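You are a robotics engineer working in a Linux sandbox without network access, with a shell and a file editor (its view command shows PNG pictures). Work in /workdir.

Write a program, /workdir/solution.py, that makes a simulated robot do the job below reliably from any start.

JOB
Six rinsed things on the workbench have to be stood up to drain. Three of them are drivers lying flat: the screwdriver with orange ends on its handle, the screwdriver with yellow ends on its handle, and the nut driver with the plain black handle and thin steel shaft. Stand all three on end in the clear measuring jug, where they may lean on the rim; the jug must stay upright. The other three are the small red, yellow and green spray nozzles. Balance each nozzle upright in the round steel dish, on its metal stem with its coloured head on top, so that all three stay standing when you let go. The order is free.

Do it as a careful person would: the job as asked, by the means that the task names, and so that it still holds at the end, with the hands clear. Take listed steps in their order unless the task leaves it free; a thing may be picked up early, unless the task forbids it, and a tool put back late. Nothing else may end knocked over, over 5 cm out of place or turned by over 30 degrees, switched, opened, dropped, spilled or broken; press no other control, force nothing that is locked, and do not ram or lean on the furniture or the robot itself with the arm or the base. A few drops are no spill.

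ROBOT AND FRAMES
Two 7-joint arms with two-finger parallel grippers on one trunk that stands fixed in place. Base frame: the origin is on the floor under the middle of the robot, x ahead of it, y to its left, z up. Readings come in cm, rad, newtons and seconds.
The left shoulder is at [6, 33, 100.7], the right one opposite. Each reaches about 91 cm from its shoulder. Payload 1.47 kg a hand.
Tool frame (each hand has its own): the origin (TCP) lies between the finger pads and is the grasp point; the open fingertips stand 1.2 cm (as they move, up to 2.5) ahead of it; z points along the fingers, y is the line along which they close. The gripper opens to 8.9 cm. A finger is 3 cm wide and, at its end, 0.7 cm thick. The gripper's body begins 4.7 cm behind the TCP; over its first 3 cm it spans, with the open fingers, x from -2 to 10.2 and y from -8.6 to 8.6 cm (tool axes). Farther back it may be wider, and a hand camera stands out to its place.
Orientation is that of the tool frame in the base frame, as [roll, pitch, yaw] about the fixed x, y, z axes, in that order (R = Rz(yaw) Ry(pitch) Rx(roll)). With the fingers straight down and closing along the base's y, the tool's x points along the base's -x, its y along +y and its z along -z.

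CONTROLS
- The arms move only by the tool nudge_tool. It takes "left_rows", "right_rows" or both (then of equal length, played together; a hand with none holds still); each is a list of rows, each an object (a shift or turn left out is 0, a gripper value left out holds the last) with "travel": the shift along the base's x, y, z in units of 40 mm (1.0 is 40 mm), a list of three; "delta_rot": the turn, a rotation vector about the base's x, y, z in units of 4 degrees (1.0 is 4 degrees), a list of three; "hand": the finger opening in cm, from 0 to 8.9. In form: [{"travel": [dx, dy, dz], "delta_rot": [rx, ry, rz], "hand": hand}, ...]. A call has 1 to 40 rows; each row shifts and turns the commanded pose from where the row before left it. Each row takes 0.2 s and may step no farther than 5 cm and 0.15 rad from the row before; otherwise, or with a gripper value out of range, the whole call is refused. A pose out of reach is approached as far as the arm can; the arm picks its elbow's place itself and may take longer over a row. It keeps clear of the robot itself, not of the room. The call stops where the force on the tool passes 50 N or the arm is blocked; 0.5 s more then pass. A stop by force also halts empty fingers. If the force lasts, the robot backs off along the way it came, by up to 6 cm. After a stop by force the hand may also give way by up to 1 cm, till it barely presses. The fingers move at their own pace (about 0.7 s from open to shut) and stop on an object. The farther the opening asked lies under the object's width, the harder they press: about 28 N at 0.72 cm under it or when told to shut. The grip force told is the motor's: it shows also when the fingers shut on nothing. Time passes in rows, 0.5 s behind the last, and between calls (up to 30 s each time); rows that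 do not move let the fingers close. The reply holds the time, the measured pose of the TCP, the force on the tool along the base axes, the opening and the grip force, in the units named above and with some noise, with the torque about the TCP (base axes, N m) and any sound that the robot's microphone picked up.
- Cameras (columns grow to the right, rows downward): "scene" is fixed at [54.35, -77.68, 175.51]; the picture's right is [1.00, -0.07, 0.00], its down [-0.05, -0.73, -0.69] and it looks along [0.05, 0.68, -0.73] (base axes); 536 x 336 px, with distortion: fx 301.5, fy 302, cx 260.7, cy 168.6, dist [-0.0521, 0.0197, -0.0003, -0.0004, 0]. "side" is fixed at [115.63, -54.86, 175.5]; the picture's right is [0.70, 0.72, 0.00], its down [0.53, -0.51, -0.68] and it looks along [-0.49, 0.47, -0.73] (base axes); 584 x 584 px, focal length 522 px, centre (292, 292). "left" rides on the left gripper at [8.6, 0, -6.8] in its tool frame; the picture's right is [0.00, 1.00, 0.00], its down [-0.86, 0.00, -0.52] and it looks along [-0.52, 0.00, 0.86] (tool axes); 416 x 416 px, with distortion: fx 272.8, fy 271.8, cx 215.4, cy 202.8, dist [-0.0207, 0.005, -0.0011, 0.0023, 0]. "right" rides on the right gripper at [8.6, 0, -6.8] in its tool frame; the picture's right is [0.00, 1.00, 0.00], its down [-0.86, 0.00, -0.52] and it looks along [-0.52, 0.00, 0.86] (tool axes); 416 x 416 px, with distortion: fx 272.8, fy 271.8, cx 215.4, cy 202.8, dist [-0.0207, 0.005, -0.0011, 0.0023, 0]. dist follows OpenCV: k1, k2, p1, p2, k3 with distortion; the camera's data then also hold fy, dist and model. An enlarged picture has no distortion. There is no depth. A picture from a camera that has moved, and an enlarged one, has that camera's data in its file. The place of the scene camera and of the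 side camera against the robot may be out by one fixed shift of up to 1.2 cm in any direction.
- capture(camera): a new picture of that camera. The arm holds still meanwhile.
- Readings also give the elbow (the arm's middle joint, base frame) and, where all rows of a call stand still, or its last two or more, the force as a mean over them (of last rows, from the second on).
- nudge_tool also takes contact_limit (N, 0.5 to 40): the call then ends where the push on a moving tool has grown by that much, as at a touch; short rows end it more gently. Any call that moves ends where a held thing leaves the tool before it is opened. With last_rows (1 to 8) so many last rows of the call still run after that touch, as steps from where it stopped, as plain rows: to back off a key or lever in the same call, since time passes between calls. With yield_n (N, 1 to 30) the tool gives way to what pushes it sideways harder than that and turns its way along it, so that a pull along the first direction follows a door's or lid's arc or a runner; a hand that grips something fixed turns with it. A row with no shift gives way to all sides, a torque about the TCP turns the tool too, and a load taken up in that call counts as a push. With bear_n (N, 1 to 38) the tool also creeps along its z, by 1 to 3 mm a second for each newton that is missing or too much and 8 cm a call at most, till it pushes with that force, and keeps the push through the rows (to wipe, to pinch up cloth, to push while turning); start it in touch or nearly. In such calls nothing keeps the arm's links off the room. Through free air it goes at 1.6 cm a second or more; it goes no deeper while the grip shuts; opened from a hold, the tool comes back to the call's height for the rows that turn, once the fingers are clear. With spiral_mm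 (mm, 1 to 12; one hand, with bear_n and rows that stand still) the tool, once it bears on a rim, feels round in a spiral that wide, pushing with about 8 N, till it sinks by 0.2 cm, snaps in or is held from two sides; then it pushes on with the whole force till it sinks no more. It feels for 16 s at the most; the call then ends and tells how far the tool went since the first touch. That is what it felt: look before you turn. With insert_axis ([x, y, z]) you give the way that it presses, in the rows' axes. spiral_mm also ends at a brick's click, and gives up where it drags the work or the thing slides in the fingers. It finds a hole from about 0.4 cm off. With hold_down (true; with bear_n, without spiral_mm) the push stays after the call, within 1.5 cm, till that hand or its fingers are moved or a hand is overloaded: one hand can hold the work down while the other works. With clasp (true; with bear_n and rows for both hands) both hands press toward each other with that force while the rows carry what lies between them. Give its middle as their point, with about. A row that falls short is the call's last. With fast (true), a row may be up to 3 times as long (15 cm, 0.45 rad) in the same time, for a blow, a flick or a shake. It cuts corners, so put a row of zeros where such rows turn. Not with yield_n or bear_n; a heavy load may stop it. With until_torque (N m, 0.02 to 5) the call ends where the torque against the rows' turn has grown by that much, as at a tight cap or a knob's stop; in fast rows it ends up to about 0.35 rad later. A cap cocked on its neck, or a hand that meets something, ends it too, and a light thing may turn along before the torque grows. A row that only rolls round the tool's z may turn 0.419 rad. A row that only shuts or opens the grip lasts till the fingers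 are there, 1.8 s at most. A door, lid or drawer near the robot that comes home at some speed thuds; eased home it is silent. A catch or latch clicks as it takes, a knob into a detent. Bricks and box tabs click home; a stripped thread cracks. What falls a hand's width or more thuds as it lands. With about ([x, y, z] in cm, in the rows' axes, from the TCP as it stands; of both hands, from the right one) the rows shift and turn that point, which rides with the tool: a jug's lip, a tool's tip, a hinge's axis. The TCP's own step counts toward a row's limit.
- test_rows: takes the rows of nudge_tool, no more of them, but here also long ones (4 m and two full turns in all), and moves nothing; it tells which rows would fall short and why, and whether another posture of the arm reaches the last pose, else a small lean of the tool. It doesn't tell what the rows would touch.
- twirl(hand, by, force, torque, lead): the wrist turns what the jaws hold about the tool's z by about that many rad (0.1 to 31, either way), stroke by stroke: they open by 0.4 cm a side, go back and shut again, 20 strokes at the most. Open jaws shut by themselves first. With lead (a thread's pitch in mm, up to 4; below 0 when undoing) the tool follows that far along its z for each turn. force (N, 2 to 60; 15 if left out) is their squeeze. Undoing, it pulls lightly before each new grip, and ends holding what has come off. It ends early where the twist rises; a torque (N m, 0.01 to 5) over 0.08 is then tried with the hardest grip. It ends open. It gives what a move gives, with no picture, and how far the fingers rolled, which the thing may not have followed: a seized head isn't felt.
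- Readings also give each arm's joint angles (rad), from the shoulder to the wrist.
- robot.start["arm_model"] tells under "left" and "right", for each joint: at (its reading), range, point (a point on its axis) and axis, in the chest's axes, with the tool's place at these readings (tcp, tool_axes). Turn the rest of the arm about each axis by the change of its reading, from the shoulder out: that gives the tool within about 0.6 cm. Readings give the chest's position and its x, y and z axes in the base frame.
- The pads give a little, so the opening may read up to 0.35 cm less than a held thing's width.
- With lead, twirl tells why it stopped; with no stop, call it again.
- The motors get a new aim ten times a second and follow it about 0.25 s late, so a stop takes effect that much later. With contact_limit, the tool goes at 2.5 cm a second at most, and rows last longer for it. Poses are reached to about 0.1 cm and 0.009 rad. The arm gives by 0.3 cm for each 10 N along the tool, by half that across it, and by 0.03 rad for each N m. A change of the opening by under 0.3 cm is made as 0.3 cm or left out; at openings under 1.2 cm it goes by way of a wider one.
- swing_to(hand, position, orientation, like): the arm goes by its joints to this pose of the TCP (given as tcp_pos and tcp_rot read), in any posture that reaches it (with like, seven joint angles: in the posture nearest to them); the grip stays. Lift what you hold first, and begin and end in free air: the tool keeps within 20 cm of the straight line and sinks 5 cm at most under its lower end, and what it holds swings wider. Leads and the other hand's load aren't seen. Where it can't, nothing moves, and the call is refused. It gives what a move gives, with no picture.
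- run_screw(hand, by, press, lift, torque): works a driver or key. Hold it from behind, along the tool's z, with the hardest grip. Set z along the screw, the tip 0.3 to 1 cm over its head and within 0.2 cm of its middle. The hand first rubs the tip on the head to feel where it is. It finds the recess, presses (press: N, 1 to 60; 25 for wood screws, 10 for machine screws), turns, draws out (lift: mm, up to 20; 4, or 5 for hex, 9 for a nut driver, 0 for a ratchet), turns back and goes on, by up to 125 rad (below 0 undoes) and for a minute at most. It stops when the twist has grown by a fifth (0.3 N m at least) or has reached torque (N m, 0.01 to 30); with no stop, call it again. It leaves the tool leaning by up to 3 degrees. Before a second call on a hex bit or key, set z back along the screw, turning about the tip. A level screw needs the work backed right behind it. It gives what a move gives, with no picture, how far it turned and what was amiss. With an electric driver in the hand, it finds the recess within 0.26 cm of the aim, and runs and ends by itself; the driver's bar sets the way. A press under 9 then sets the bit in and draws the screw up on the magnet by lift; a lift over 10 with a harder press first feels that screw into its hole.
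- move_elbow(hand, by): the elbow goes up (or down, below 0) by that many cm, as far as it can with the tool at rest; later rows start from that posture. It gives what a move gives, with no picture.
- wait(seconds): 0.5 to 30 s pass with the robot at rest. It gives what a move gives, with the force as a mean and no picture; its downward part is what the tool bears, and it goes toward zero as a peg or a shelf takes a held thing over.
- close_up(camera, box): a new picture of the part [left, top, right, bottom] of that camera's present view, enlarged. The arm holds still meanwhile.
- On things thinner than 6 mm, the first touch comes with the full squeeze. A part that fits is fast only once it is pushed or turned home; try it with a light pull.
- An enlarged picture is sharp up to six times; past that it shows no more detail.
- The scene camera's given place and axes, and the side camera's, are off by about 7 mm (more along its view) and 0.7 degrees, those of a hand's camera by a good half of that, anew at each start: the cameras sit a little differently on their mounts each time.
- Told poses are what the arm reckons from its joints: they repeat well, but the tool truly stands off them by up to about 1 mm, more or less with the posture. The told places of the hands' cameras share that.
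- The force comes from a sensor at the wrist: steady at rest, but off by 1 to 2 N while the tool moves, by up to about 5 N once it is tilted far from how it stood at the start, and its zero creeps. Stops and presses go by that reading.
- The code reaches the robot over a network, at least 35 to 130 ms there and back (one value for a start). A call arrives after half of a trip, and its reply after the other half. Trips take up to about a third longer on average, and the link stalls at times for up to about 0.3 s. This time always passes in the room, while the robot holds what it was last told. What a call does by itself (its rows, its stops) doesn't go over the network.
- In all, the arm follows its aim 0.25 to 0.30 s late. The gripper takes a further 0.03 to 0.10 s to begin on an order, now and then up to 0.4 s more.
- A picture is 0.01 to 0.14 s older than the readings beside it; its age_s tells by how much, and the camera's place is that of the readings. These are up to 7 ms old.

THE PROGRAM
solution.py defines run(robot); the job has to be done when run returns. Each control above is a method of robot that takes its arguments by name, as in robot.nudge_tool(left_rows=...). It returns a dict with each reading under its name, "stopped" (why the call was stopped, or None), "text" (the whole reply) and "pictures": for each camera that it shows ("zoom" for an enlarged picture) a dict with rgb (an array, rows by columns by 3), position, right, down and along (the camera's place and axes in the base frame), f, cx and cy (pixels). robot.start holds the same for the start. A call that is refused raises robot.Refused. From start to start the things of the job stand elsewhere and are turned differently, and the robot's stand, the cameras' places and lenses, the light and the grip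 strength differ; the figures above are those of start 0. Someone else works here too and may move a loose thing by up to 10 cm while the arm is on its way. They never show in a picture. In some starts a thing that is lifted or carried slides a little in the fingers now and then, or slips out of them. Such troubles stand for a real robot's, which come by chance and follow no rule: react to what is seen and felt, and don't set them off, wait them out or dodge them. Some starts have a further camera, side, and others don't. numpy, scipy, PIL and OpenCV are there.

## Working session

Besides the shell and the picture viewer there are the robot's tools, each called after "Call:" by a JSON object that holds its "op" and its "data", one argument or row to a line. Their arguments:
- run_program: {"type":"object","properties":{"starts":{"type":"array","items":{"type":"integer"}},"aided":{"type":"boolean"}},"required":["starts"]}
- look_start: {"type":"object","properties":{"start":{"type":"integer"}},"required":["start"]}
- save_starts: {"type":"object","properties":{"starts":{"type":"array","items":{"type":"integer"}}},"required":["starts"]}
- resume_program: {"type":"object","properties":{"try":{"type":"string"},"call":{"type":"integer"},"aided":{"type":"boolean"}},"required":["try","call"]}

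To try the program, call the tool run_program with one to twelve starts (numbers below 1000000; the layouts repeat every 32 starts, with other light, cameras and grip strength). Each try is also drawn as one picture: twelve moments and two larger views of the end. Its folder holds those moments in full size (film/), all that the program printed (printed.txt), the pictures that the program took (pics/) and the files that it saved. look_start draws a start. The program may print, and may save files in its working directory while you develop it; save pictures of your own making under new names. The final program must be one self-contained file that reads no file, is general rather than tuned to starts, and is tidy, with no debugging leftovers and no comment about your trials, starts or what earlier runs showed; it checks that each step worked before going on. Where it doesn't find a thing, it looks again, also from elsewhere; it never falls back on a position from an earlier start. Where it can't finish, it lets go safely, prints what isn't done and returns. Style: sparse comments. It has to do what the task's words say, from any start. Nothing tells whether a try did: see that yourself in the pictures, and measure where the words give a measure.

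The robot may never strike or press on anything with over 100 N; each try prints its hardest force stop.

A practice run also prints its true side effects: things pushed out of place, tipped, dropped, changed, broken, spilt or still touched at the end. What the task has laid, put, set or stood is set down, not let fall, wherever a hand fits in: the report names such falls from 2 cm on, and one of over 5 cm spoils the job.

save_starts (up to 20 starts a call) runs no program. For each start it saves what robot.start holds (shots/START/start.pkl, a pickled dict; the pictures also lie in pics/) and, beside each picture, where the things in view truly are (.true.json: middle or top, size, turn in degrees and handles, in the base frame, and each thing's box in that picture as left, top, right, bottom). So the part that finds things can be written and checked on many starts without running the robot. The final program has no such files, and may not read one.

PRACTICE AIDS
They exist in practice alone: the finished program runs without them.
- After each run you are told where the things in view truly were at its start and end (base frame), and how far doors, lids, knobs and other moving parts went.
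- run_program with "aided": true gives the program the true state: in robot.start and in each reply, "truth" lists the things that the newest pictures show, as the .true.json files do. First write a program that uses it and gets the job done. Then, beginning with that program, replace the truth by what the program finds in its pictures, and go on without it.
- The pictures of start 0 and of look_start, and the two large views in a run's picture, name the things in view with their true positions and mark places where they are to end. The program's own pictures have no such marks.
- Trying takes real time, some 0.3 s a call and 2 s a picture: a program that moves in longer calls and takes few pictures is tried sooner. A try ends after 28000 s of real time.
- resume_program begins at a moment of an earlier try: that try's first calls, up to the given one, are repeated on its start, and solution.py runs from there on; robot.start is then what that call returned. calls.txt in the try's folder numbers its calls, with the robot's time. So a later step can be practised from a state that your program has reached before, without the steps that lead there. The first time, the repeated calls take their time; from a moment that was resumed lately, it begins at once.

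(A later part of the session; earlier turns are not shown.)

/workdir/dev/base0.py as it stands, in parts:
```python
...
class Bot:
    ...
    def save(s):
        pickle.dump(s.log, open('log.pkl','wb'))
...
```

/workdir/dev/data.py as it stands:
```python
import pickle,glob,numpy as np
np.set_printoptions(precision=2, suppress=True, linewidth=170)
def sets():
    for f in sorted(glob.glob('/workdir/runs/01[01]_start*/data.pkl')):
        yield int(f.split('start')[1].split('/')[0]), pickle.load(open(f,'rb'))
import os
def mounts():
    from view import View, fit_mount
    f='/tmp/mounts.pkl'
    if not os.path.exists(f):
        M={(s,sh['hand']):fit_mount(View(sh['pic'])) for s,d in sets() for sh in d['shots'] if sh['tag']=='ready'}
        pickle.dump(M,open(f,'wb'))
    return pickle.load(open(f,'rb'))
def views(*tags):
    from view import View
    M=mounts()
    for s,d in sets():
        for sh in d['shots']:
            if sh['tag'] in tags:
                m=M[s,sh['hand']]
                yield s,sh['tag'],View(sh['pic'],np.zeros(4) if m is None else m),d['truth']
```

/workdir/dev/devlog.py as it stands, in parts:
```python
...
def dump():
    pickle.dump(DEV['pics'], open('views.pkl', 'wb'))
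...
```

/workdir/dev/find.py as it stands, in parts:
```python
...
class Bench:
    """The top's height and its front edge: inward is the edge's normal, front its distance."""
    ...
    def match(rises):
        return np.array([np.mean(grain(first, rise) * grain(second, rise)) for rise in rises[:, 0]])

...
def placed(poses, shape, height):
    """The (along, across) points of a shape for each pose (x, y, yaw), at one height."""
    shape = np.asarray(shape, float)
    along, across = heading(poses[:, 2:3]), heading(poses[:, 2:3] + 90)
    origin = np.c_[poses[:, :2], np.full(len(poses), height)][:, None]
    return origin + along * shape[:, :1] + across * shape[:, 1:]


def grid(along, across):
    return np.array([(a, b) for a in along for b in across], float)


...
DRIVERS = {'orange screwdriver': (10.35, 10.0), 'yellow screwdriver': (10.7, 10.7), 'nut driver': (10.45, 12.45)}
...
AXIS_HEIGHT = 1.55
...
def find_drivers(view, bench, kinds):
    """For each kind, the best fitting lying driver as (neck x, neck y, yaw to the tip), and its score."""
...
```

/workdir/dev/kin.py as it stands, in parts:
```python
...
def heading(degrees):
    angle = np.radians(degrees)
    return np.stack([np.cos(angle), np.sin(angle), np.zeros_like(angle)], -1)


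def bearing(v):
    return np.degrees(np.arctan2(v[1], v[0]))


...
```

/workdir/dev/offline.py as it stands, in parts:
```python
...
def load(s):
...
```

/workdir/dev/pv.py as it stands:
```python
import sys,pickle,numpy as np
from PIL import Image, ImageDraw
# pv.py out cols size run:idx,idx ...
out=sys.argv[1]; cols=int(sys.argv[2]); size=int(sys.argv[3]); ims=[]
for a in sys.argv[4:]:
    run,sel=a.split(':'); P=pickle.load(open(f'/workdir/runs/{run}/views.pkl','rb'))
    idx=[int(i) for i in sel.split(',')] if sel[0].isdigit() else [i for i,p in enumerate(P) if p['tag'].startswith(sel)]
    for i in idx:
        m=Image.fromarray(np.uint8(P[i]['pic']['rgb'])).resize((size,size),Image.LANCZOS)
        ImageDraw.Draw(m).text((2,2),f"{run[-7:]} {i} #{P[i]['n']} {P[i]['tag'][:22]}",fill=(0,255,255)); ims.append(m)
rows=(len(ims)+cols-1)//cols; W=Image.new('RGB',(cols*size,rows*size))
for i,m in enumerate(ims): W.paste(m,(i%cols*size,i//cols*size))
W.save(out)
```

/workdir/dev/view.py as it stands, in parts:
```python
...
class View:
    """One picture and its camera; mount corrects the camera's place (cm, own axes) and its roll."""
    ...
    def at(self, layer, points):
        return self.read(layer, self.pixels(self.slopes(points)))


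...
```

```bash
cd /workdir; for s in 66 70 76 81 86 88; do echo "=== $s"; grep -E "bench" runs/015_start$s/log.txt | tail -1;  grep -B3 -E "TROUBLE.*(where|met)" runs/015_start$s/log.txt | grep -vE "  off|route" | cut -c1-170; done; grep -h " shift " runs/015*/log.txt | awk 'NF>7' | cut -c1-80 | head -50
```

```text
=== 66
  74.7 #33 bench 85.79 57.9 -45.19
 222.3 #87 == empty orange screwdriver
 223.4 #89 jug [ 67.47 -23.48 265.76] 0.28981042
 223.4 #89 TROUBLE orange screwdriver the jug was not where it had been
=== 70
  80.2 #35 bench 85.91 57.75 0.0
 248.6 #98   l nudge [72.37 46.01 92.36] w 5.15 g 0.0 F [-0.3  0.3 -0.2] T [-4. -6.  1.]  
 248.6 #98    TRUE flat screwdriver [73.4 43.5 87.5] -170.0 0
 251.3 #99   l nudge [72.42 46.03 90.55] w 5.15 g 0.0 F [-0.7  0.3  0.6] T [-1. -8.  0.] stopped in row 10 (left hand): the force on the tool changed by as much as was as
 251.3 #99 TROUBLE yellow screwdriver the fingers met something on the way down
--
 277.9 #113   l nudge [77.27 44.35 97.27] w 5.15 g 0.0 F [-0.2  0.  -0.4] T [ 1. -6. -1.]  
 279.0 #115 shift [-73.54 -43.6   -0.  ] 170.42 0
 279.0 #115 TROUBLE yellow screwdriver the yellow screwdriver was not where it had been
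=== 76
  68.7 #34 bench 85.93 57.6 0.1
 127.1 #44 == empty yellow screwdriver
 128.2 #46 jug [ 80.3    4.54 174.65] 0.5987737
 128.2 #46 TROUBLE yellow screwdriver the jug was not where it had been
=== 81
  76.1 #35 bench 85.65 57.65 -0.31
 371.3 #160 == empty nut driver
 372.4 #162 jug [ 75.62   2.37 170.2 ] 0.26005125
 372.4 #162 TROUBLE nut driver the jug was not where it had been
--
 402.8 #177   l nudge [73.97 42.62 96.59] w 5.2 g 0.1 F [-0.1  0.   0.6] T [ 0.  1. -1.]  
 403.9 #179 shift [ 1.37 -1.22  0.  ] 1.16 0.82
 403.9 #179 TROUBLE nut driver the nut driver was not where it had been
=== 86
  75.9 #34 bench 85.9 57.79 0.1
 236.8 #96   l nudge [74.9  50.55 96.78] w 5.2 g 0.1 F [ 0.3 -0.1  0. ] T [1. 4. 1.]  
 237.9 #98 shift [-70.2 -48.7  -0. ] 159.07 0
 237.9 #98 TROUBLE nut driver the nut driver was not where it had been
--
 665.9 #316 == empty nut driver
 667.0 #318 jug [66.77 12.28 51.33] 0.28723335
 667.0 #318 TROUBLE nut driver the jug was not where it had been
=== 88
  78.3 #35 bench 85.94 57.44 -0.1
 142.0 #50    TRUE cross screwdriver [68.7 12.8 87.5] -4.0 22
 142.0 #51 shift [-4.11 -5.68  0.  ] 177.76 0.39143422
 142.0 #51 TROUBLE orange screwdriver the orange screwdriver was not where it had been
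--
 180.2 #66   l nudge [60.47 13.19 97.11] w 5.2 g 0.0 F [ 0.  -0.1  0.2] T [1. 2. 1.]  
 181.3 #68 shift [-2.8   0.33  0.  ] 177.49 0.38808534
 181.3 #68 TROUBLE orange screwdriver the orange screwdriver was not where it had been
--
 216.6 #83   l nudge [72.55 35.71 96.82] w 5.2 g 0.0 F [ 0.  -0.2 -0.1] T [ 3. -1.  0.]  
 217.7 #85 shift [ 1.37 -0.93  0.  ] 0.66 0.92
 217.7 #85 TROUBLE nut driver the nut driver was not where it had been
--
 489.6 #223   r nudge [ 74.19 -29.73  97.32] w 4.62 g 0.2 F [ 0.1 -0.9 -0.3] T [12.  1.  5.]  
 490.7 #225 shift [ 0.  0. 10.]
 490.7 #225 TROUBLE yellow nozzle the yellow nozzle was not where it had been
 134.8 #49 shift [ 0.33  0.61 -0.  ] 0.87 1.03
 259.2 #106 shift [-0.05  0.34  0.  ] 0.9 0.6294931
 373.9 #153 shift [0.01 0.29 0.  ] 0.7 0.65179753
 146.2 #51 shift [-0.29 -0.17 -0.  ] 1.38 0.96
 245.4 #97 shift [ 0.28 -0.    0.  ] 1.14 0.83376396
 279.0 #115 shift [-73.54 -43.6   -0.  ] 170.42 0
 304.9 #131 shift [ 0.43 -0.12  0.  ] 0.69 0.637576
 580.4 #280 shift [-73.55 -43.62  -0.  ] 170.32 0
 635.8 #307 shift [-0.02  0.34  0.  ] 0.66 0.7398819
 142.6 #51 shift [-0.28 -0.04 -0.  ] 1.29 0.99
 247.2 #98 shift [-1.25 -0.   -0.  ] 1.24 0.6184979
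 350.0 #144 shift [0.3  0.27 0.  ] 0.56 0.7019607
 396.2 #170 shift [0.52 0.22 0.  ] 0.58 0.65490115
 484.4 #212 shift [ 0.03 -0.06  0.  ]
 542.4 #247 shift [ 0.05 -0.01  0.  ]
 588.4 #276 shift [ 0.04 -0.04  0.  ]
 165.4 #65 shift [0.54 0.06 0.  ] 1.1 0.7777113
 261.1 #111 shift [ 0.27 -0.68  0.  ] 0.27 0.5778496
 408.2 #177 shift [ 0.27  0.26 -0.  ] 1.39 1.02
 138.7 #51 shift [-0.85  0.13 -0.  ] 1.25 0.6136469
 233.3 #95 shift [-0.84  0.2  -0.  ] 0.69 0.6067778
 335.0 #141 shift [ 0.43 -0.05  0.  ] 0.34 1.05
 423.7 #182 shift [ 0.03 -0.07  0.  ]
 481.6 #217 shift [ 0.07 -0.04  0.  ]
 536.5 #252 shift [ 0.03 -0.04  0.  ]
 140.5 #51 shift [-0.25 -0.01 -0.  ] 1.17 0.62118566
 238.4 #98 shift [-0.2  -0.06 -0.  ] 0.83 0.62016666
 283.0 #120 shift [-0.15 -0.   -0.  ] 0.7 0.6241662
 403.9 #179 shift [ 1.37 -1.22  0.  ] 1.16 0.82
 428.0 #193 shift [ 0.07 -0.07  0.  ]
 484.8 #229 shift [ 0.06 -0.02  0.  ]
 584.2 #284 shift [ 0.11 -0.1   0.  ]
 651.5 #322 shift [ 1.31 -1.28  0.  ] 1.75 0.8
 692.6 #344 shift [ 1.2  -0.69  0.  ] 0.01 0.84
 141.4 #52 shift [-0.54  0.24 -0.  ] 1.05 0.61803687
 237.9 #98 shift [-70.2 -48.7  -0. ] 159.07 0
 410.0 #170 shift [-0.48  0.18 -0.  ] 0.95 0.6399758
 540.8 #248 shift [ 0.01 -0.05  0.  ]
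 142.0 #51 shift [-4.11 -5.68  0.  ] 177.76 0.39143422
 181.3 #68 shift [-2.8   0.33  0.  ] 177.49 0.38808534
 217.7 #85 shift [ 1.37 -0.93  0.  ] 0.66 0.92
 254.5 #102 shift [ 1.15 -0.8   0.  ] 0.67 0.93
 350.5 #147 shift [-0.31  0.12 -0.  ] 0.98 0.63542163
 431.6 #189 shift [ 0.05 -0.02  0.  ]
 571.6 #276 shift [ 0.04 -0.05  0.  ]
 650.0 #317 shift [-0.37  0.19  0.  ] 1.07 0.5530348
```

```bash
cd /workdir; s=81; grep -B7 -A12 -E "TROUBLE.*(slipped)" runs/015_start$s/log.txt | grep -vE "  off|route|saw" | cut -c1-150; grep -h -E "touch|held |stands" runs/015*/log.txt | grep -v stopped | cut -c8-120
```

```text
 238.4 #98 shift [-0.2  -0.06 -0.  ] 0.83 0.62016666
 241.3 #99   l nudge [62.4  29.98 92.28] w 5.16 g 0.0 F [0.  0.  0.6] T [-1.  3.  0.]  
 244.9 #100   l nudge [62.43 29.98 88.84] w 5.16 g 0.0 F [0.2 0.2 0.8] T [-3.  5.  0.]  
 246.2 #101   l nudge [62.47 30.02 88.88] w 3.35 g 27.8 F [-0.9  0.5  2.3] T [-6.  1.  0.]  
 247.2 #102 expect [-6.54  0.    3.72]
 248.7 #103   l nudge [62.4  29.91 94.11] w 0.0 g 21.4 F [-0.2  0.4  0.7] T [-7.  1. -2.] stopped in row 6 (left hand): the held thing left the tool; 
 248.7 #103    HELD flat screwdriver [-5.07  0.77  8.43] tilt 0
 248.7 #103 TROUBLE yellow screwdriver it slipped out of the fingers
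 248.7 #103 == locate jug
 251.6 #104   r nudge [ 44.02 -36.99 125.93] w 8.88 g 0.0 F [ 0.2  0.4 -0.8] T [-5. -5. -3.]  
 251.6 #104    TRUE flat screwdriver [69.7 30.6 87.5] 5.0 0
 257.4 #105   l nudge [ 60.44   8.04 120.74] w 0.0 g 21.6 F [-0.2 -0.2  0.1] T [ 2. -2.  0.]  
 258.8 #106   l nudge [ 60.4    8.03 120.84] w 8.88 g 0.0 F [0.  0.2 0.2] T [-4.  1. -1.]  
 259.8 #108 == locate yellow screwdriver
--
 495.5 #234 == carry yellow nozzle 0.61 [ 0.06  0.37 -0.93] [ 0.23  0.53  0.08  1.41  0.35  1.06 -1.26]
 501.6 #235   r nudge [ 66.78  -7.74 102.41] w 2.08 g 28.2 F [-0.6  0.3 -1.2] T [ -2. -10.  -2.]  
 501.6 #235    HELD spray nozzle [-0.07 -0.06  1.6 ] tilt 1
 503.5 #236   r nudge [66.75 -7.77 96.44] w 0.0 g 21.1 F [-0.2  0.1 -0.8] T [-1. -3.  1.] stopped in row 5 (right hand): the held thing left the tool;
 503.5 #236    TRUE spray nozzle [66.9 -7.1 89. ] -114.0 1
 503.5 #236 TROUBLE yellow nozzle it slipped out of the fingers
 503.5 #236 == locate dish
 507.6 #237   r nudge [ 60.61 -10.02 114.75] w 0.0 g 20.8 F [-0.5  0.  -0.7] T [ -2. -10.   1.]  
 507.6 #237    TRUE spray nozzle [66.9 -7.1 88.9] -114.0 0
 509.0 #238   r nudge [ 60.6  -10.03 114.75] w 8.88 g 0.0 F [-0.3 -0.1 -0.7] T [ 1. -6.  2.]  
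 510.1 #240 == locate yellow nozzle
 514.1 #241   r nudge [ 58.43 -41.88 104.8 ] w 8.88 g 0.1 F [-0.6 -0.1 -0.5] T [-1. -9.  1.]  
--
 651.5 #322 shift [ 1.31 -1.28  0.  ] 1.75 0.8
 655.7 #323   l nudge [73.89 42.6  92.02] w 5.2 g 0.1 F [-0.2  0.5  0. ] T [-6.  1. -1.]  
 659.2 #324   l nudge [73.9  42.64 88.57] w 5.2 g 0.0 F [-0.1  0.8  0. ] T [-10.   1.  -1.]  
 660.2 #325   l nudge [73.9  42.59 88.6 ] w 3.35 g 27.7 F [0.  0.1 0.2] T [-14.   4.  -2.]  
 661.3 #326 expect [-6.1   0.    0.86]
 663.5 #327   l nudge [73.99 42.58 96.49] w 0.0 g 22.7 F [-0.4  0.7 -0.4] T [-9. -4. -1.] stopped in row 8 (left hand): the held thing left the tool; 
 663.5 #327    HELD nut driver [-8.37  0.03  8.29] tilt 22
 663.5 #327 TROUBLE nut driver it slipped out of the fingers
 663.5 #327 == locate jug
 668.0 #328   r nudge [ 44.04 -37.02 125.98] w 8.88 g 0.0 F [-0.2  0.6 -0.9] T [ -7. -10.  -6.]  
 668.0 #328    TRUE nut driver [67.4 46.4 87.5] 151.0 22
 671.4 #329   l nudge [ 60.4    8.1  120.86] w 0.0 g 23.2 F [-0.4  0.3  0.6] T [-3. -1. -2.]  
 672.8 #330   l nudge [ 60.43   8.1  120.81] w 8.88 g 0.2 F [-0.2  0.9 -0.1] T [-12.  -1.  -5.]  
 673.9 #332 == locate nut driver
#63 held [-6.06  0.    4.94] [-0.91 -0.    0.42] was [-0.91 -0.    0.41] 0.764523
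#69 touch True [ 0.03  0.12 -0.59]
#76 stands [ 64.81 -42.09  97.74] was [ 64.47 -42.75  97.26] 0.6401162
#123 held [-7.35  0.    4.21] [-0.94  0.    0.33] was [-0.96  0.    0.29] 0.73282576
#129 touch True [ 0.01 -0.09 -0.26]
#136 stands [ 64.13 -44.75  96.65] was [ 59.73 -45.42  96.35] 0.12906817
#169 held [-6.64  0.    4.02] [-0.93 -0.    0.36] was [-0.95 -0.    0.3 ] 0.7091602
#175 touch True [ 0.11  0.13 -0.08]
#182 stands [ 58.35 -39.22  96.95] was [ 59.16 -39.49  97.05] 0.42312187
#209 touch True [ 0.06 -0.04  0.03]
#244 touch True [ 0.   -0.06 -0.  ]
#67 held [-6.39  0.    3.92] [-0.94  0.    0.34] was [-0.95  0.    0.3 ] 0.7602539
#73 touch True [-0.02  0.1  -0.61]
#80 stands [71.42  8.25 97.68] was [70.73  8.34 97.37] 0.6851152
#147 held [-7.85  0.    1.93] [-0.99  0.    0.12] was [-1.    0.    0.06] 0.859185
#154 touch True [ 0.11 -0.07 -0.57]
#161 stands [64.95  7.06 96.73] was [65.03  7.49 96.18] 0.5669624
#187 touch True [ 0.01  0.05 -0.01]
#223 touch True [-0.01 -0.04 -0.01]
#258 touch True [ 0.05 -0.03 -0.05]
#291 touch True [ 0.01 -0.05  0.07]
#322 held [-6.92  0.    4.13] [-0.94  0.    0.34] was [-0.96  0.    0.29] 0.7358465
#328 touch True [ 0.13 -0.07 -0.33]
#335 stands [66.63 13.05 97.18] was [67.06 12.82 96.91] 0.50305814
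#67 held [-6.67  0.    3.85] [-0.94  0.    0.33] was [-0.95  0.    0.3 ] 0.7134273
#74 touch True [-0.06  0.22 -1.18]
#81 stands [74.56 10.84 97.7 ] was [74.32 10.92 96.79] 0.7230339
#114 held [-7.21  0.    3.66] [-0.93 -0.    0.36] was [-0.96 -0.    0.29] 0.7834913
#120 touch True [-0.02 -0.05 -0.44]
#127 stands [69.72 15.03 96.33] was [70.46 14.87 96.29] 0.685156
#184 held [-7.25  0.    0.8 ] [-1.    0.   -0.06] was [-1.    0.   -0.08] 0.8715758
#190 touch True [ 0.16 -0.02 -0.22]
#197 stands [68.89  9.9  96.56] was [68.92  9.54 97.03] 0.40840992
#224 touch True [ 0.02  0.01 -0.01]
#288 touch True [-0.02  0.01  0.  ]
#80 held [-7.73  0.    1.51] [-1.    0.    0.02] was [-1.   -0.   -0.08] 0.6396548
#87 touch True [ 0.03  0.09 -1.11]
#94 stands [81.35  1.55 97.31] was [81.    2.06 96.16] 0.7065475
#126 held [-7.01  0.    4.64] [-0.93 -0.    0.37] was [-0.96 -0.    0.29] 0.7502435
#133 touch True [-0.12 -0.19 -0.26]
#140 stands [81.02  7.89 96.61] was [80.63  7.74 96.5 ] 0.5552019
#192 held [-6.8   0.    4.61] [-0.95 -0.    0.31] was [-0.96 -0.    0.29] 0.75055695
#198 touch True [0.08 0.18 0.24]
#205 stands [75.72  3.98 98.  ] was [76.17  4.55 98.25] 0.43884805
#231 touch True [0.04 0.02 0.  ]
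#267 touch True [-0.01 -0.01  0.04]
#302 touch True [-0.14 -0.03  0.03]
#65 held [-7.25  0.    3.79] [-0.94  0.    0.35] was [-0.96  0.    0.29] 0.79493225
#71 touch True [-0.01  0.02 -0.45]
#78 stands [68.78  5.88 96.64] was [68.7   6.52 96.32] 0.70832783
#110 held [-6.52  0.    4.49] [-0.89 -0.    0.47] was [-0.92 -0.    0.4 ] 0.72889394
#116 touch True [-0.02 -0.05 -0.44]
#123 stands [62.85  5.31 97.29] was [63.09  5.62 96.84] 0.6173156
#155 held [-6.52  0.    0.81] [-0.99  0.   -0.15] was [-0.98 -0.   -0.21] 0.7811949
#161 touch True [ 0.22  0.   -0.53]
#168 stands [64.98 11.19 97.79] was [65.57 11.07 97.49] 0.6335641
#194 touch True [-0.04 -0.02  0.24]
#229 touch True [-0.03  0.05 -0.01]
#264 touch True [0.   0.01 0.02]
#66 held [-7.66  0.    3.97] [-0.94 -0.    0.34] was [-0.96 -0.    0.29] 0.7941091
#73 touch True [ 0.11 -0.02 -0.06]
#80 stands [69.25  6.9  96.38] was [69.22  6.92 96.42] 0.5954246
#136 held [-7.05  0.    3.59] [-0.94 -0.    0.34] was [-0.96 -0.    0.29] 0.7629926
#142 touch True [ 0.02  0.   -0.32]
#149 stands [64.81 11.48 96.94] was [65.72 11.41 96.67] 0.6218997
#206 touch True [-0.04  0.01  0.  ]
#296 touch True [-0.04  0.02  0.12]
#360 held [-8.54  0.    0.59] [-1.    0.   -0.05] was [-1.   -0.   -0.09] 0.8267541
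#366 touch True [-0.02 -0.   -0.52]
#373 stands [63.93  4.73 97.81] was [64.09  5.27 97.19] 0.46037146
#67 held [-7.31  0.    3.87] [-0.94  0.    0.35] was [-0.96  0.    0.29] 0.76857764
#73 touch True [-0.12 -0.05 -0.12]
#80 stands [69.18 10.21 96.66] was [68.9  10.41 96.61] 0.65561557
#186 held [-6.29  0.    3.7 ] [-0.93 -0.    0.37] was [-0.96 -0.    0.29] 0.6759425
#192 touch True [ 0.11 -0.01  0.38]
#199 stands [65.55 15.03 97.18] was [65.55 14.73 97.62] 0.5095065
#260 touch True [ 0.05 -0.08 -0.03]
#295 touch True [-0.02  0.04 -0.01]
#117 held [-6.25  0.    1.65] [-1.   -0.    0.06] was [-1.   -0.    0.06] 0.6252711
#123 touch True [-0.06  0.07 -0.42]
#130 stands [77.96 -0.49 97.63] was [77.82 -0.45 97.58] 0.62248355
#162 held [-5.93  0.    3.84] [-0.96  0.    0.29] was [-0.96  0.    0.29] 0.79005015
#168 touch True [ 0.01 -0.16  0.42]
#175 stands [73.05  2.31 97.18] was [73.28  3.1  97.71] 0.60386455
#201 touch True [0.03 0.02 0.04]
#252 touch True [-0.02 -0.02  0.27]
#289 touch True [-0.04 -0.02 -0.05]
#332 held [-6.61  0.    4.91] [-0.91 -0.    0.41] was [-0.92 -0.    0.4 ] 0.59257096
#338 touch True [ 0.01  0.19 -0.  ]
#345 stands [77.3   5.73 96.51] was [77.72  5.9  96.77] 0.7036007
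```

```bash
cd /workdir; cat > dev/ls.py <<'E'
import sys,pickle
P=pickle.load(open(f'/workdir/runs/{sys.argv[1]}/views.pkl','rb'))
print(' | '.join(f"{i}#{p['n']} {p['tag'][:13]}" for i,p in enumerate(P) if len(sys.argv)<3 or any(k in p['tag'] for k in sys.argv[2:])))
E
python dev/ls.py 015_start86 nut; python dev/ls.py 015_start81 nut;python dev/ls.py 015_start88 nut orange 'take yellow n'; python dev/ls.py 015_start70 'yellow s'; grep -E "saw \{.*nut|TRUE nut" runs/015_start86/log.txt | cut -c1-220 | head -20;  grep -E "saw \{.*nut|TRUE nut" runs/015_start81/log.txt | grep -oE "#[0-9]+|'nut.{32}|TRUE.*" | paste -s
```

```text
19#89 locate nut dr | 20#94 empty nut dri | 21#98 take nut driv | 23#106 locate nut dr | 24#109 locate nut dr | 25#112 locate nut dr | 26#115 locate nut dr | 27#119 locate nut dr | 28#122 locate nut dr | 29#126 locate nut dr | 30#129 locate nut dr | 31#132 locate nut dr | 32#135 locate nut dr | 33#138 locate nut dr | 34#142 locate nut dr | 35#145 locate nut dr | 36#148 locate nut dr | 37#151 locate nut dr | 38#155 locate nut dr | 70#313 locate nut dr | 71#318 empty nut dri | 73#326 locate nut dr | 74#329 locate nut dr | 75#332 locate nut dr | 76#335 locate nut dr | 77#339 locate nut dr | 78#342 locate nut dr | 79#346 locate nut dr | 80#349 locate nut dr | 81#352 locate nut dr | 82#355 locate nut dr | 83#358 locate nut dr | 84#362 locate nut dr | 85#365 locate nut dr | 86#368 locate nut dr | 87#371 locate nut dr | 88#375 locate nut dr
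30#157 locate nut dr | 31#162 empty nut dri | 33#170 locate nut dr | 34#175 empty nut dri | 35#179 take nut driv | 65#313 locate nut dr | 66#318 empty nut dri | 67#322 take nut driv | 69#335 locate nut dr | 70#340 empty nut dri | 71#344 take nut driv | 72#356 carry nut dri | 73#360 carry nut dri | 74#373 stood nut dri
12#42 locate orange | 13#47 empty orange  | 14#51 take orange s | 16#59 locate orange | 17#64 empty orange  | 18#68 take orange s | 20#76 locate nut dr | 21#81 empty nut dri | 22#85 take nut driv | 24#93 locate nut dr | 25#98 empty nut dri | 26#102 take nut driv | 27#113 carry nut dri | 28#117 carry nut dri | 29#130 stood nut dri | 47#225 take yellow n | 51#239 take yellow n | 63#307 locate orange | 64#313 empty orange  | 65#317 take orange s | 66#328 carry orange  | 67#332 carry orange  | 68#345 stood orange 
19#88 locate yellow | 20#93 empty yellow  | 21#97 take yellow s | 23#108 locate yellow | 24#111 locate yellow | 25#115 take yellow s | 55#276 locate yellow | 56#280 take yellow s | 57#298 locate yellow | 58#303 empty yellow  | 59#307 take yellow s | 60#318 carry yellow  | 61#322 carry yellow  | 62#335 stood yellow 
   0.9 #1    TRUE nut driver [66.7 47.5 87.5] -158.0 0
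  40.9 #28 saw {'ora': ([69.9, 23.9, -0.8], 0.95), 'yel': ([69.8, 30.1, 1.3], 0.85), 'nut': ([70.0, 48.4, 202.5], 0.94), 'jug': ([66.0, 11.7, 3.3], 0.61), 'dis': ([77.1, -11.0], 0.87)}
  75.9 #34 saw {'ora': ([69.9, 23.9, -0.7], 0.96), 'yel': ([69.7, 29.9, -0.4], 0.86), 'nut': ([70.0, 48.6, 202.6], 0.96), 'jug': ([65.8, 11.5, 176.7], 0.76), 'dis': ([77.1, -10.9], 0.87)}
 222.9 #89 saw {'yel': ([69.7, 30.0, 1.6], 0.95), 'nut': ([70.2, 48.7, 200.9], 0.86)}
 255.9 #106 saw {'yel': ([69.7, 30.0, 1.3], 0.93), 'nut': ([70.3, 48.9, 201.5], 0.84)}
 280.9 #122 saw {'yel': ([69.7, 29.8, -0.1], 0.9), 'nut': ([70.0, 48.6, 202.5], 0.97), 'jug': ([65.9, 11.5, 1.4], 0.81), 'dis': ([77.1, -10.9], 0.87)}
 304.9 #126 saw {'yel': ([69.7, 30.0, 1.2], 0.95), 'nut': ([70.3, 48.7, 200.6], 0.84)}
 344.9 #151 saw {'yel': ([69.7, 30.0, 0.2], 1.08), 'nut': ([70.0, 48.7, 203.1], 0.93), 'jug': ([65.8, 11.5, 180.2], 0.78), 'dis': ([77.0, -10.9], 0.79)}
 377.9 #155 saw {'yel': ([69.7, 30.0, 0.9], 0.94), 'nut': ([70.3, 48.8, 201.0], 0.83)}
 390.0 #161 saw {'yel': ([69.7, 29.9, -0.5], 1.07), 'nut': ([67.7, 47.7, 202.8], 0.94), 'jug': ([62.5, 11.8, 100.2], 0.27)}
 652.3 #313 saw {'nut': ([70.1, 48.8, 201.8], 0.9)}
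 684.7 #326 saw {'nut': ([70.3, 48.7, 200.8], 0.83)}
 711.0 #342 saw {'jug': ([65.9, 11.5, 175.6], 0.66), 'dis': ([77.1, -11.0], 0.85), 'nut': ([70.1, 48.6, 202.7], 0.97)}
 728.4 #346 saw {'nut': ([70.2, 48.9, 201.7], 0.85)}
 765.7 #371 saw {'jug': ([66.0, 11.5, 342.0], 0.61), 'dis': ([77.1, -11.1], 0.77), 'nut': ([70.1, 48.7, 201.8], 0.93)}
 787.6 #375 saw {'nut': ([70.3, 48.9, 201.8], 0.86)}
#1	TRUE nut driver [66.9 46.7 87.5] 150.0 0	#29	'nut': ([69.6, 45.2, 150.1], 0.91), 	#35	'nut': ([69.5, 45.0, 149.3], 0.9), '	#42	'nut': ([69.6, 45.1, 149.9], 0.93), 	#89	'nut': ([69.5, 45.1, 149.9], 0.93), 	#111	'nut': ([69.5, 45.1, 149.8], 0.92), 	#157	#170	#264	#313	#328	TRUE nut driver [67.4 46.4 87.5] 151.0 22	#335	#347	TRUE nut driver [67.3 46.2 87.5] 150.0 11	#367	TRUE nut driver [63.9  5.2 97.7] 63.0 89
```

```bash
cd /workdir; python dev/pv.py /tmp/m.png 4 390 015_start86:19,21,23 015_start81:33,35,69 015_start88:14,16,18,47 015_start70:24,25;  grep -E "saw \{" runs/015_start81/log.txt | grep -E "#(157|170|313|335) " | cut -c1-200;  grep -E "saw \{" runs/015_start88/log.txt | grep -E "#(42|59|76|93) " | cut -c1-200
```

```text
 359.2 #157 saw {'nut': ([69.6, 45.1, 149.6], 0.89)}
 388.7 #170 saw {'nut': ([69.6, 45.2, 149.8], 0.9)}
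 635.5 #313 saw {'nut': ([69.6, 45.2, 149.8], 0.89)}
 678.2 #335 saw {'nut': ([69.7, 44.7, 150.3], 0.95)}
 121.2 #42 saw {'ora': ([69.8, 18.8, -0.2], 1.06), 'yel': ([69.6, 24.7, -1.0], 1.03), 'nut': ([68.7, 39.1, 141.1], 1.07), 'jug': ([76.7, 2.9, 75.1], 0.53)}
 160.1 #59 saw {'ora': ([68.5, 12.8, 357.2], 1.07), 'yel': ([69.6, 24.7, -1.7], 0.98), 'nut': ([76.7, 12.5, 179.0], 0.6), 'jug': ([76.7, 2.9, 172.0], 0.65), 'dis': ([79.5, -0.2], 0.23)}
 200.4 #76 saw {'yel': ([69.6, 25.0, 0.8], 1.03), 'nut': ([68.6, 39.2, 139.0], 0.91)}
 236.8 #93 saw {'yel': ([69.6, 25.0, 0.8], 1.02), 'nut': ([68.6, 39.2, 139.0], 0.91)}
```

View /tmp/m.png

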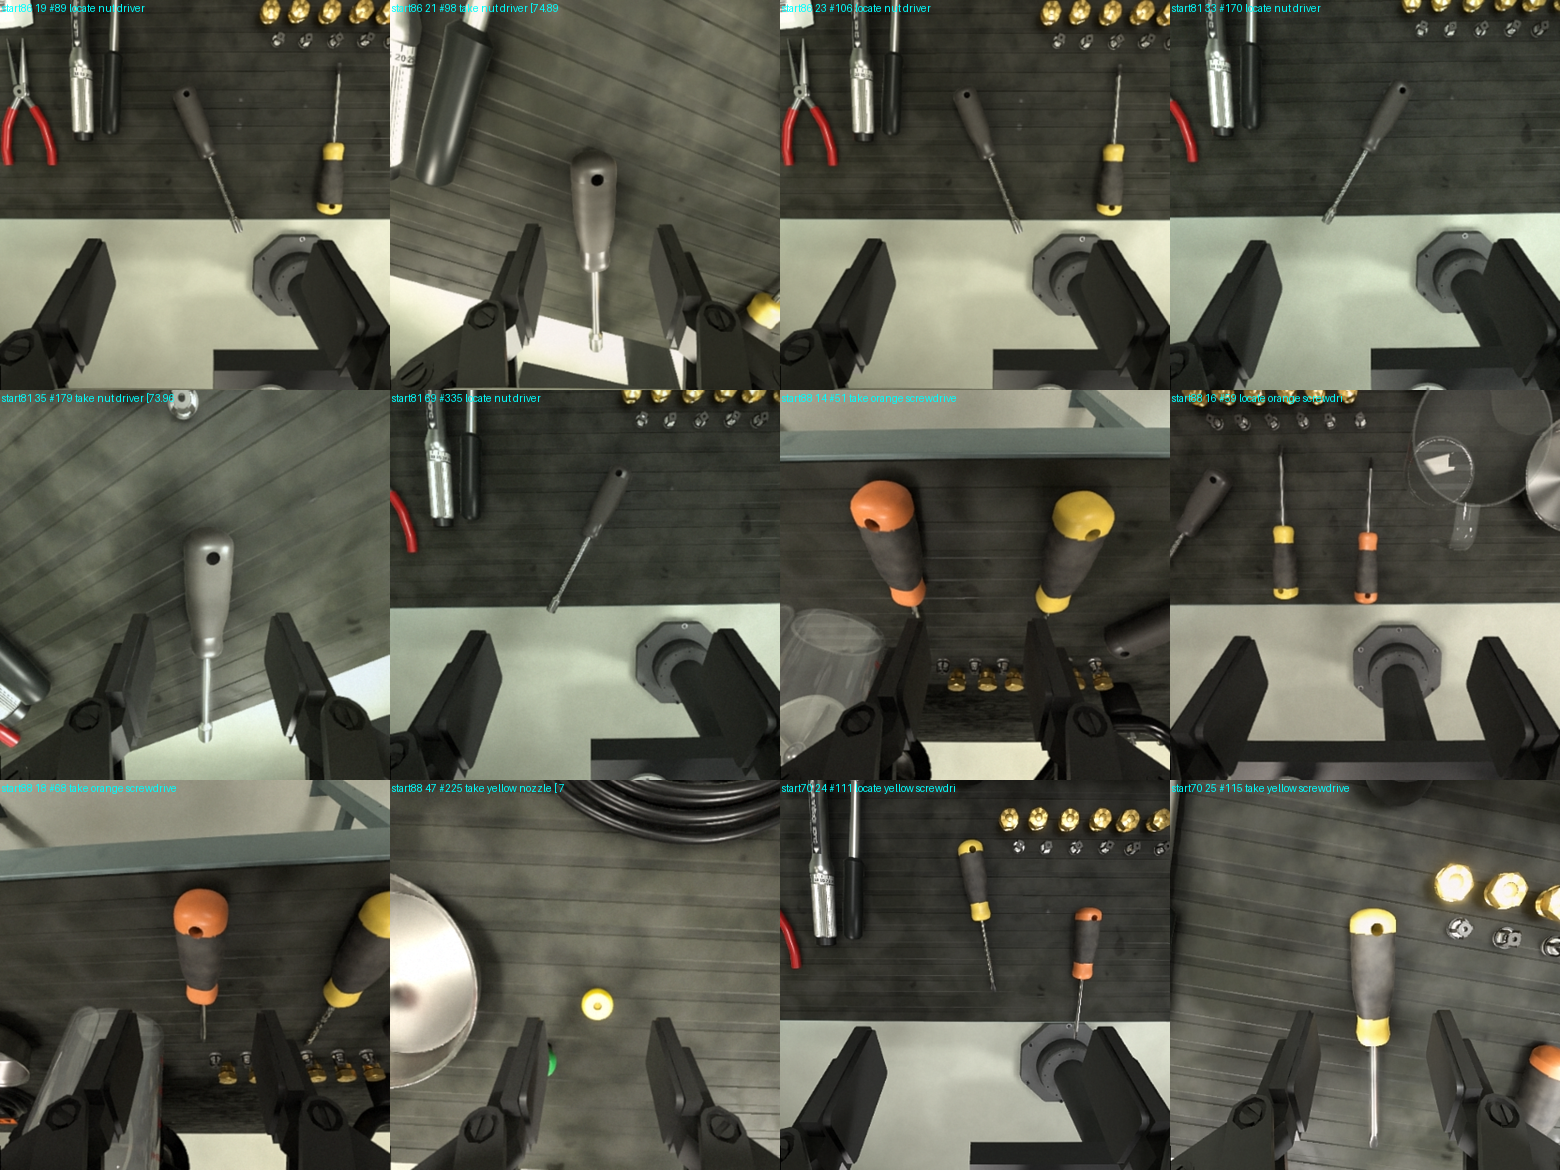

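```bash
cd /workdir; cat > dev/rec.py <<'E'
"""recorded pictures of full runs, with truth"""
import sys; sys.path.insert(0,'/workdir/dev')
import pickle,glob,re,numpy as np
from find import *
np.set_printoptions(precision=2, suppress=True, linewidth=170)
TN={'cross screwdriver':'orange screwdriver','flat screwdriver':'yellow screwdriver','nut driver':'nut driver'}
def runs(pat='0[1-9][0-9]'):
    for d in sorted(glob.glob(f'/workdir/runs/{pat}_start*')):
        if int(d.split('/')[-1][:3])<14: continue
        try: P=pickle.load(open(d+'/views.pkl','rb'))
        except Exception: continue
        if not P or not P[0]['truth']: continue
        l=[l for l in open(d+'/log.txt') if ' bench ' in l][-1].split()
        yield d.split('/')[-1],P,Bench(86.0 if d.endswith('start52') else float(l[-3]),float(l[-1]),float(l[-2]))
def view(p): return View(p['pic'],p['mount'])
def lying(p):
    out={}
    for t in p['truth'] or []:
        if t['name'] in TN and t['centre'][2]<87.8:
            k=TN[t['name']]; b,tip=DRIVERS[k]
            out[k]=np.r_[(np.array(t['centre'])-heading(t['yaw'])*(tip-b)/2)[:2],t['yaw']]
    return out
def jug(p):
    for t in p['truth'] or []:
        if t['name']=='measuring jug': return np.r_[(np.array(t['centre'])-1.45*heading(t['yaw']))[:2],t['yaw']]
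def dish(p):
    for t in p['truth'] or []:
        if 'dish' in t['name']: return np.array(t['centre'][:2])
E
cat > /tmp/t_drv.py <<'E'
import sys; sys.path.insert(0,'/workdir/dev')
from rec import *
import time
for r,P,b in runs():
    for i,p in enumerate(P):
        m=re.match(r'(locate|take) (nut driver|\w+ screwdriver)',p['tag'])
        if not m: continue
        k=m[2]; T=lying(p); v=view(p)
        if k not in T or np.linalg.norm(T[k][:2]-v.eye[:2])>(5 if m[1]=='locate' else 25): continue
        f=find_drivers(v,b,[k]).get(k)
        if f is None: print(r,i,m[1],k[:3],None); continue
        d=np.r_[f[0][:2]-T[k][:2],0]
        print(r,i,m[1],k[:3],'along %.2f across %.2f yaw %.1f q %.2f'%(d@heading(T[k][2]),d@heading(T[k][2]+90),(f[0][2]-T[k][2]+180)%360-180,f[1]))
E
time python /tmp/t_drv.py | sort -k3,4 | awk '{print substr($1,10),$2,$3,$4,$6,$8,$10,$12}' | paste - - -
```

```text
52 10 locate nut -0.07 -0.14 -0.3 1.14	66 12 locate nut -0.28 -0.20 0.1 1.07	70 12 locate nut -0.17 -0.05 -0.4 1.13
74 12 locate nut 0.16 -0.23 -0.4 1.02	76 35 locate nut -0.32 0.08 -1.0 1.10	78 26 locate nut -0.20 0.28 -1.0 0.98
81 30 locate nut -2.13 0.01 -0.5 0.89	81 33 locate nut -2.13 -0.02 -0.3 0.90	81 65 locate nut -2.11 -0.03 -0.1 0.89
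81 69 locate nut -1.89 0.37 -0.5 0.95	86 19 locate nut -2.69 0.20 -1.0 0.86	86 23 locate nut -2.89 0.07 -0.4 0.84
86 26 locate nut -2.72 0.00 0.3 0.83	86 29 locate nut -2.81 0.23 -1.4 0.84	86 38 locate nut -2.83 0.17 -1.0 0.83
86 70 locate nut -2.66 0.09 -0.2 0.90	86 73 locate nut -2.85 0.22 -1.2 0.83	86 76 locate nut -2.77 0.18 -1.0 0.82
86 79 locate nut -2.80 0.06 -0.2 0.85	86 88 locate nut -2.85 0.06 -0.2 0.86	88 20 locate nut 0.12 0.32 -1.0 0.91
88 24 locate nut 0.09 0.16 -0.1 0.90	52 19 locate ora -0.17 -0.13 -0.6 1.09	66 19 locate ora -0.16 -0.14 -0.2 1.07
66 22 locate ora -0.16 -0.15 -0.3 1.09	70 27 locate ora -0.12 -0.09 -0.3 1.01	74 19 locate ora 0.04 -0.17 -1.1 0.99
76 22 locate ora -0.06 0.29 0.0 1.05	78 12 locate ora 0.06 -0.15 -0.5 1.13	81 12 locate ora -0.17 -0.12 -0.8 1.07
86 12 locate ora -0.28 -0.10 -0.2 1.09	88 12 locate ora -0.38 -0.18 -0.2 1.06	88 16 locate ora -0.34 -0.03 1.2 1.07
88 63 locate ora -0.31 -0.04 1.4 1.07	52 26 locate yel -0.07 -0.10 -0.6 1.06	66 29 locate yel -0.17 -0.26 -0.2 1.09
70 19 locate yel -0.15 -0.07 -0.4 1.02	70 24 locate yel -0.16 -0.08 -0.4 1.07	70 55 locate yel -0.17 -0.09 -0.2 1.06
70 57 locate yel -0.26 -0.14 0.0 1.10	74 26 locate yel -0.41 0.24 -1.0 0.94	74 31 locate yel -0.38 0.21 -0.9 0.93
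76 12 locate yel 0.08 -0.10 0.1 1.06	76 15 locate yel 0.03 -0.04 0.0 1.04	78 19 locate yel -0.01 -0.20 -0.3 1.09
81 19 locate yel -0.19 -0.09 -0.4 1.08	81 23 locate yel -0.23 -0.16 -1.0 1.09	86 40 locate yel -0.31 -0.07 -0.6 1.07
88 31 locate yel -0.37 -0.20 -0.4 1.05	52 12 take nut -0.32 -0.33 1.7 0.94	66 14 take nut 0.42 -0.08 -0.7 1.03
70 14 take nut -0.47 -0.24 1.1 0.96	74 14 take nut -0.12 -0.25 0.8 0.99	76 37 take nut -0.04 0.33 -2.3 1.02
78 28 take nut -0.63 0.22 -0.6 1.05	81 35 take nut -3.87 0.43 -2.2 0.82	81 67 take nut -3.88 0.45 -1.9 0.80
81 71 take nut -3.24 0.42 -0.7 0.84	86 21 take nut    	88 22 take nut -1.53 0.14 -0.3 0.93
88 26 take nut -1.46 0.18 -0.5 0.93	52 21 take ora -0.70 -0.15 0.2 0.63	66 24 take ora -0.43 0.07 0.5 0.63
70 29 take ora -0.55 0.03 0.4 0.64	74 21 take ora -1.21 -0.19 0.2 0.62	76 24 take ora -0.73 0.00 -0.3 0.58
78 14 take ora -0.79 -0.00 0.5 0.61	81 14 take ora -0.42 -0.13 0.4 0.62	86 14 take ora -0.80 0.13 0.9 0.62
88 14 take ora -0.56 0.32 1.6 0.37	88 18 take ora -3.15 0.09 178.6 0.39	88 65 take ora -0.69 0.13 2.4 0.55
52 28 take yel -0.59 -0.09 0.1 0.62	66 31 take yel -0.36 -0.05 0.5 0.65	70 21 take yel -0.43 -0.02 -1.6 0.83
70 25 take yel    	70 56 take yel    	70 59 take yel -0.58 -0.22 -0.5 0.74
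74 28 take yel -0.81 0.13 -1.6 0.70	74 33 take yel -0.78 0.20 -0.9 0.66	76 17 take yel -0.51 -0.10 -1.1 0.78
78 21 take yel -0.87 0.00 0.3 0.61	81 21 take yel -0.39 -0.16 0.5 0.62	81 25 take yel -0.39 -0.17 -0.2 0.62
86 42 take yel -0.79 0.10 0.5 0.64	88 33 take yel -0.79 -0.06 0.3 0.63	
real	1m28.665s
user	1m6.946s
sys	0m23.884s
```

```bash
cd /workdir; cat > /tmp/t_strip.py <<'E'
import sys; sys.path.insert(0,'/workdir/dev')
from rec import *
from PIL import Image
k='nut driver'; S=[]
for r,P,b in runs():
    n=0;seen=set()
    for i,p in enumerate(P):
        m=re.match(r'(locate|take) (nut driver)',p['tag'])
        if not m or m[1] in seen: continue
        T=lying(p); v=view(p)
        if k not in T or np.linalg.norm(T[k][:2]-v.eye[:2])>(5 if m[1]=='locate' else 25): continue
        seen.add(m[1])
        al,ac=np.arange(-13,15,0.04),np.arange(-2.6,2.6,0.04)
        pts=placed(T[k][None],grid(al,ac),b.top+AXIS_HEIGHT)[0].reshape(len(al),len(ac),3)
        im=v.at(v.rgb,pts).transpose(1,0,2)
        im=255*(im/255)**0.6
        for a in (-10.45,0,12.45): im[:8,np.argmin(abs(al-a))]=[255,0,0]
        S.append(im)
if len(S)%2: S.append(S[-1]*0)
Image.fromarray(np.uint8(np.vstack([np.hstack(S[i:i+2]) for i in range(0,len(S),2)]))).save('/tmp/m.png')
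E
python /tmp/t_strip.py
```

```text
(no output)
```

View /tmp/m.png

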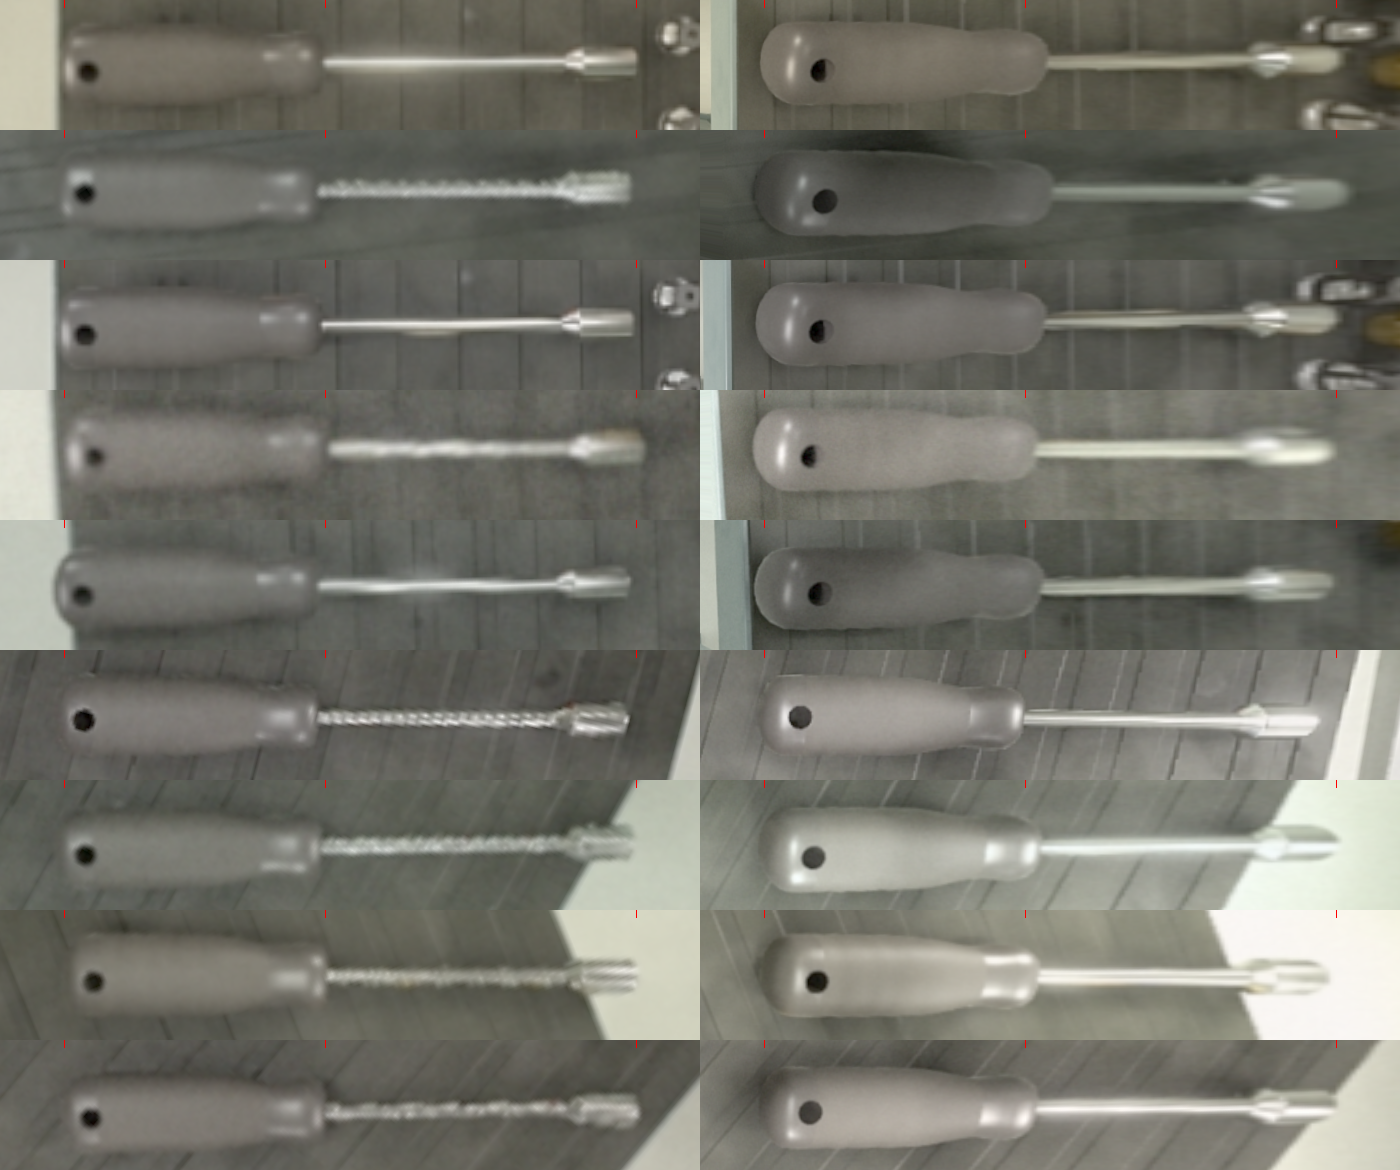

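```bash
cd /workdir; cat > /tmp/mk.py <<'E'
import sys; sys.path.insert(0,'/workdir/dev')
from rec import *
import data
D=[]
for r,P,b in runs():
    last=None
    for i,p in enumerate(P):
        if not re.match(r'(locate|take|prepare)',p['tag']) or (p['tag']=='prepare' and i<4): continue
        v=view(p)
        if v.eye@b.across<-5 and not r.endswith('66'): continue
        key=(tuple((v.eye/2).round()),str(lying(p)))
        if key in [d['key'] for d in D if d['r']==r]: continue
        D.append(dict(r=r,i=i,key=key,tag=p['tag'].split()[0],what=p['tag'],pic=p['pic'],mount=p['mount'],b=(b.top,bearing(b.inward),b.front),T=lying(p)))
M=data.mounts()
for s,d in data.sets():
    if s==32: print([sh['tag'] for sh in d['shots']], d.keys(), d['truth'][:2])
print(len(D)); pickle.dump(D,open('/tmp/drv.pkl','wb'))
E
python /tmp/mk.py; ls /tmp/*.py | head -50
```

```text
['ready', 'fingerL', 'fingerR', 'ready', 'fingerL', 'fingerR', 'drivers', 'driversZ', 'jug', 'dish', 'nozzles', 'watch'] dict_keys(['shots', 'truth']) [{'name': 'cross screwdriver', 'centre': [75.0, 29.0, 87.5], 'size': [20.4, 3.4, 3.1], 'yaw': 0.0, 'tilt': 0, 'foot_top_z': [86.0, 89.1], 'handles': [[69.4, 29.0, 87.5]]}, {'name': 'measuring jug', 'centre': [75.7, 13.7, 93.2], 'size': [17.3, 12.0, 14.5], 'yaw': 65.0, 'tilt': 0, 'foot_top_z': [86.0, 100.5], 'handles': [[79.1, 21.0, 94.0]]}]
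179
/tmp/a.py
/tmp/b.py
/tmp/c.py
/tmp/d.py
/tmp/e.py
/tmp/job_v1.py
/tmp/mk.py
/tmp/n.py
/tmp/o.py
/tmp/t_drv.py
/tmp/t_strip.py
/tmp/t_take.py
/tmp/t_top.py
```

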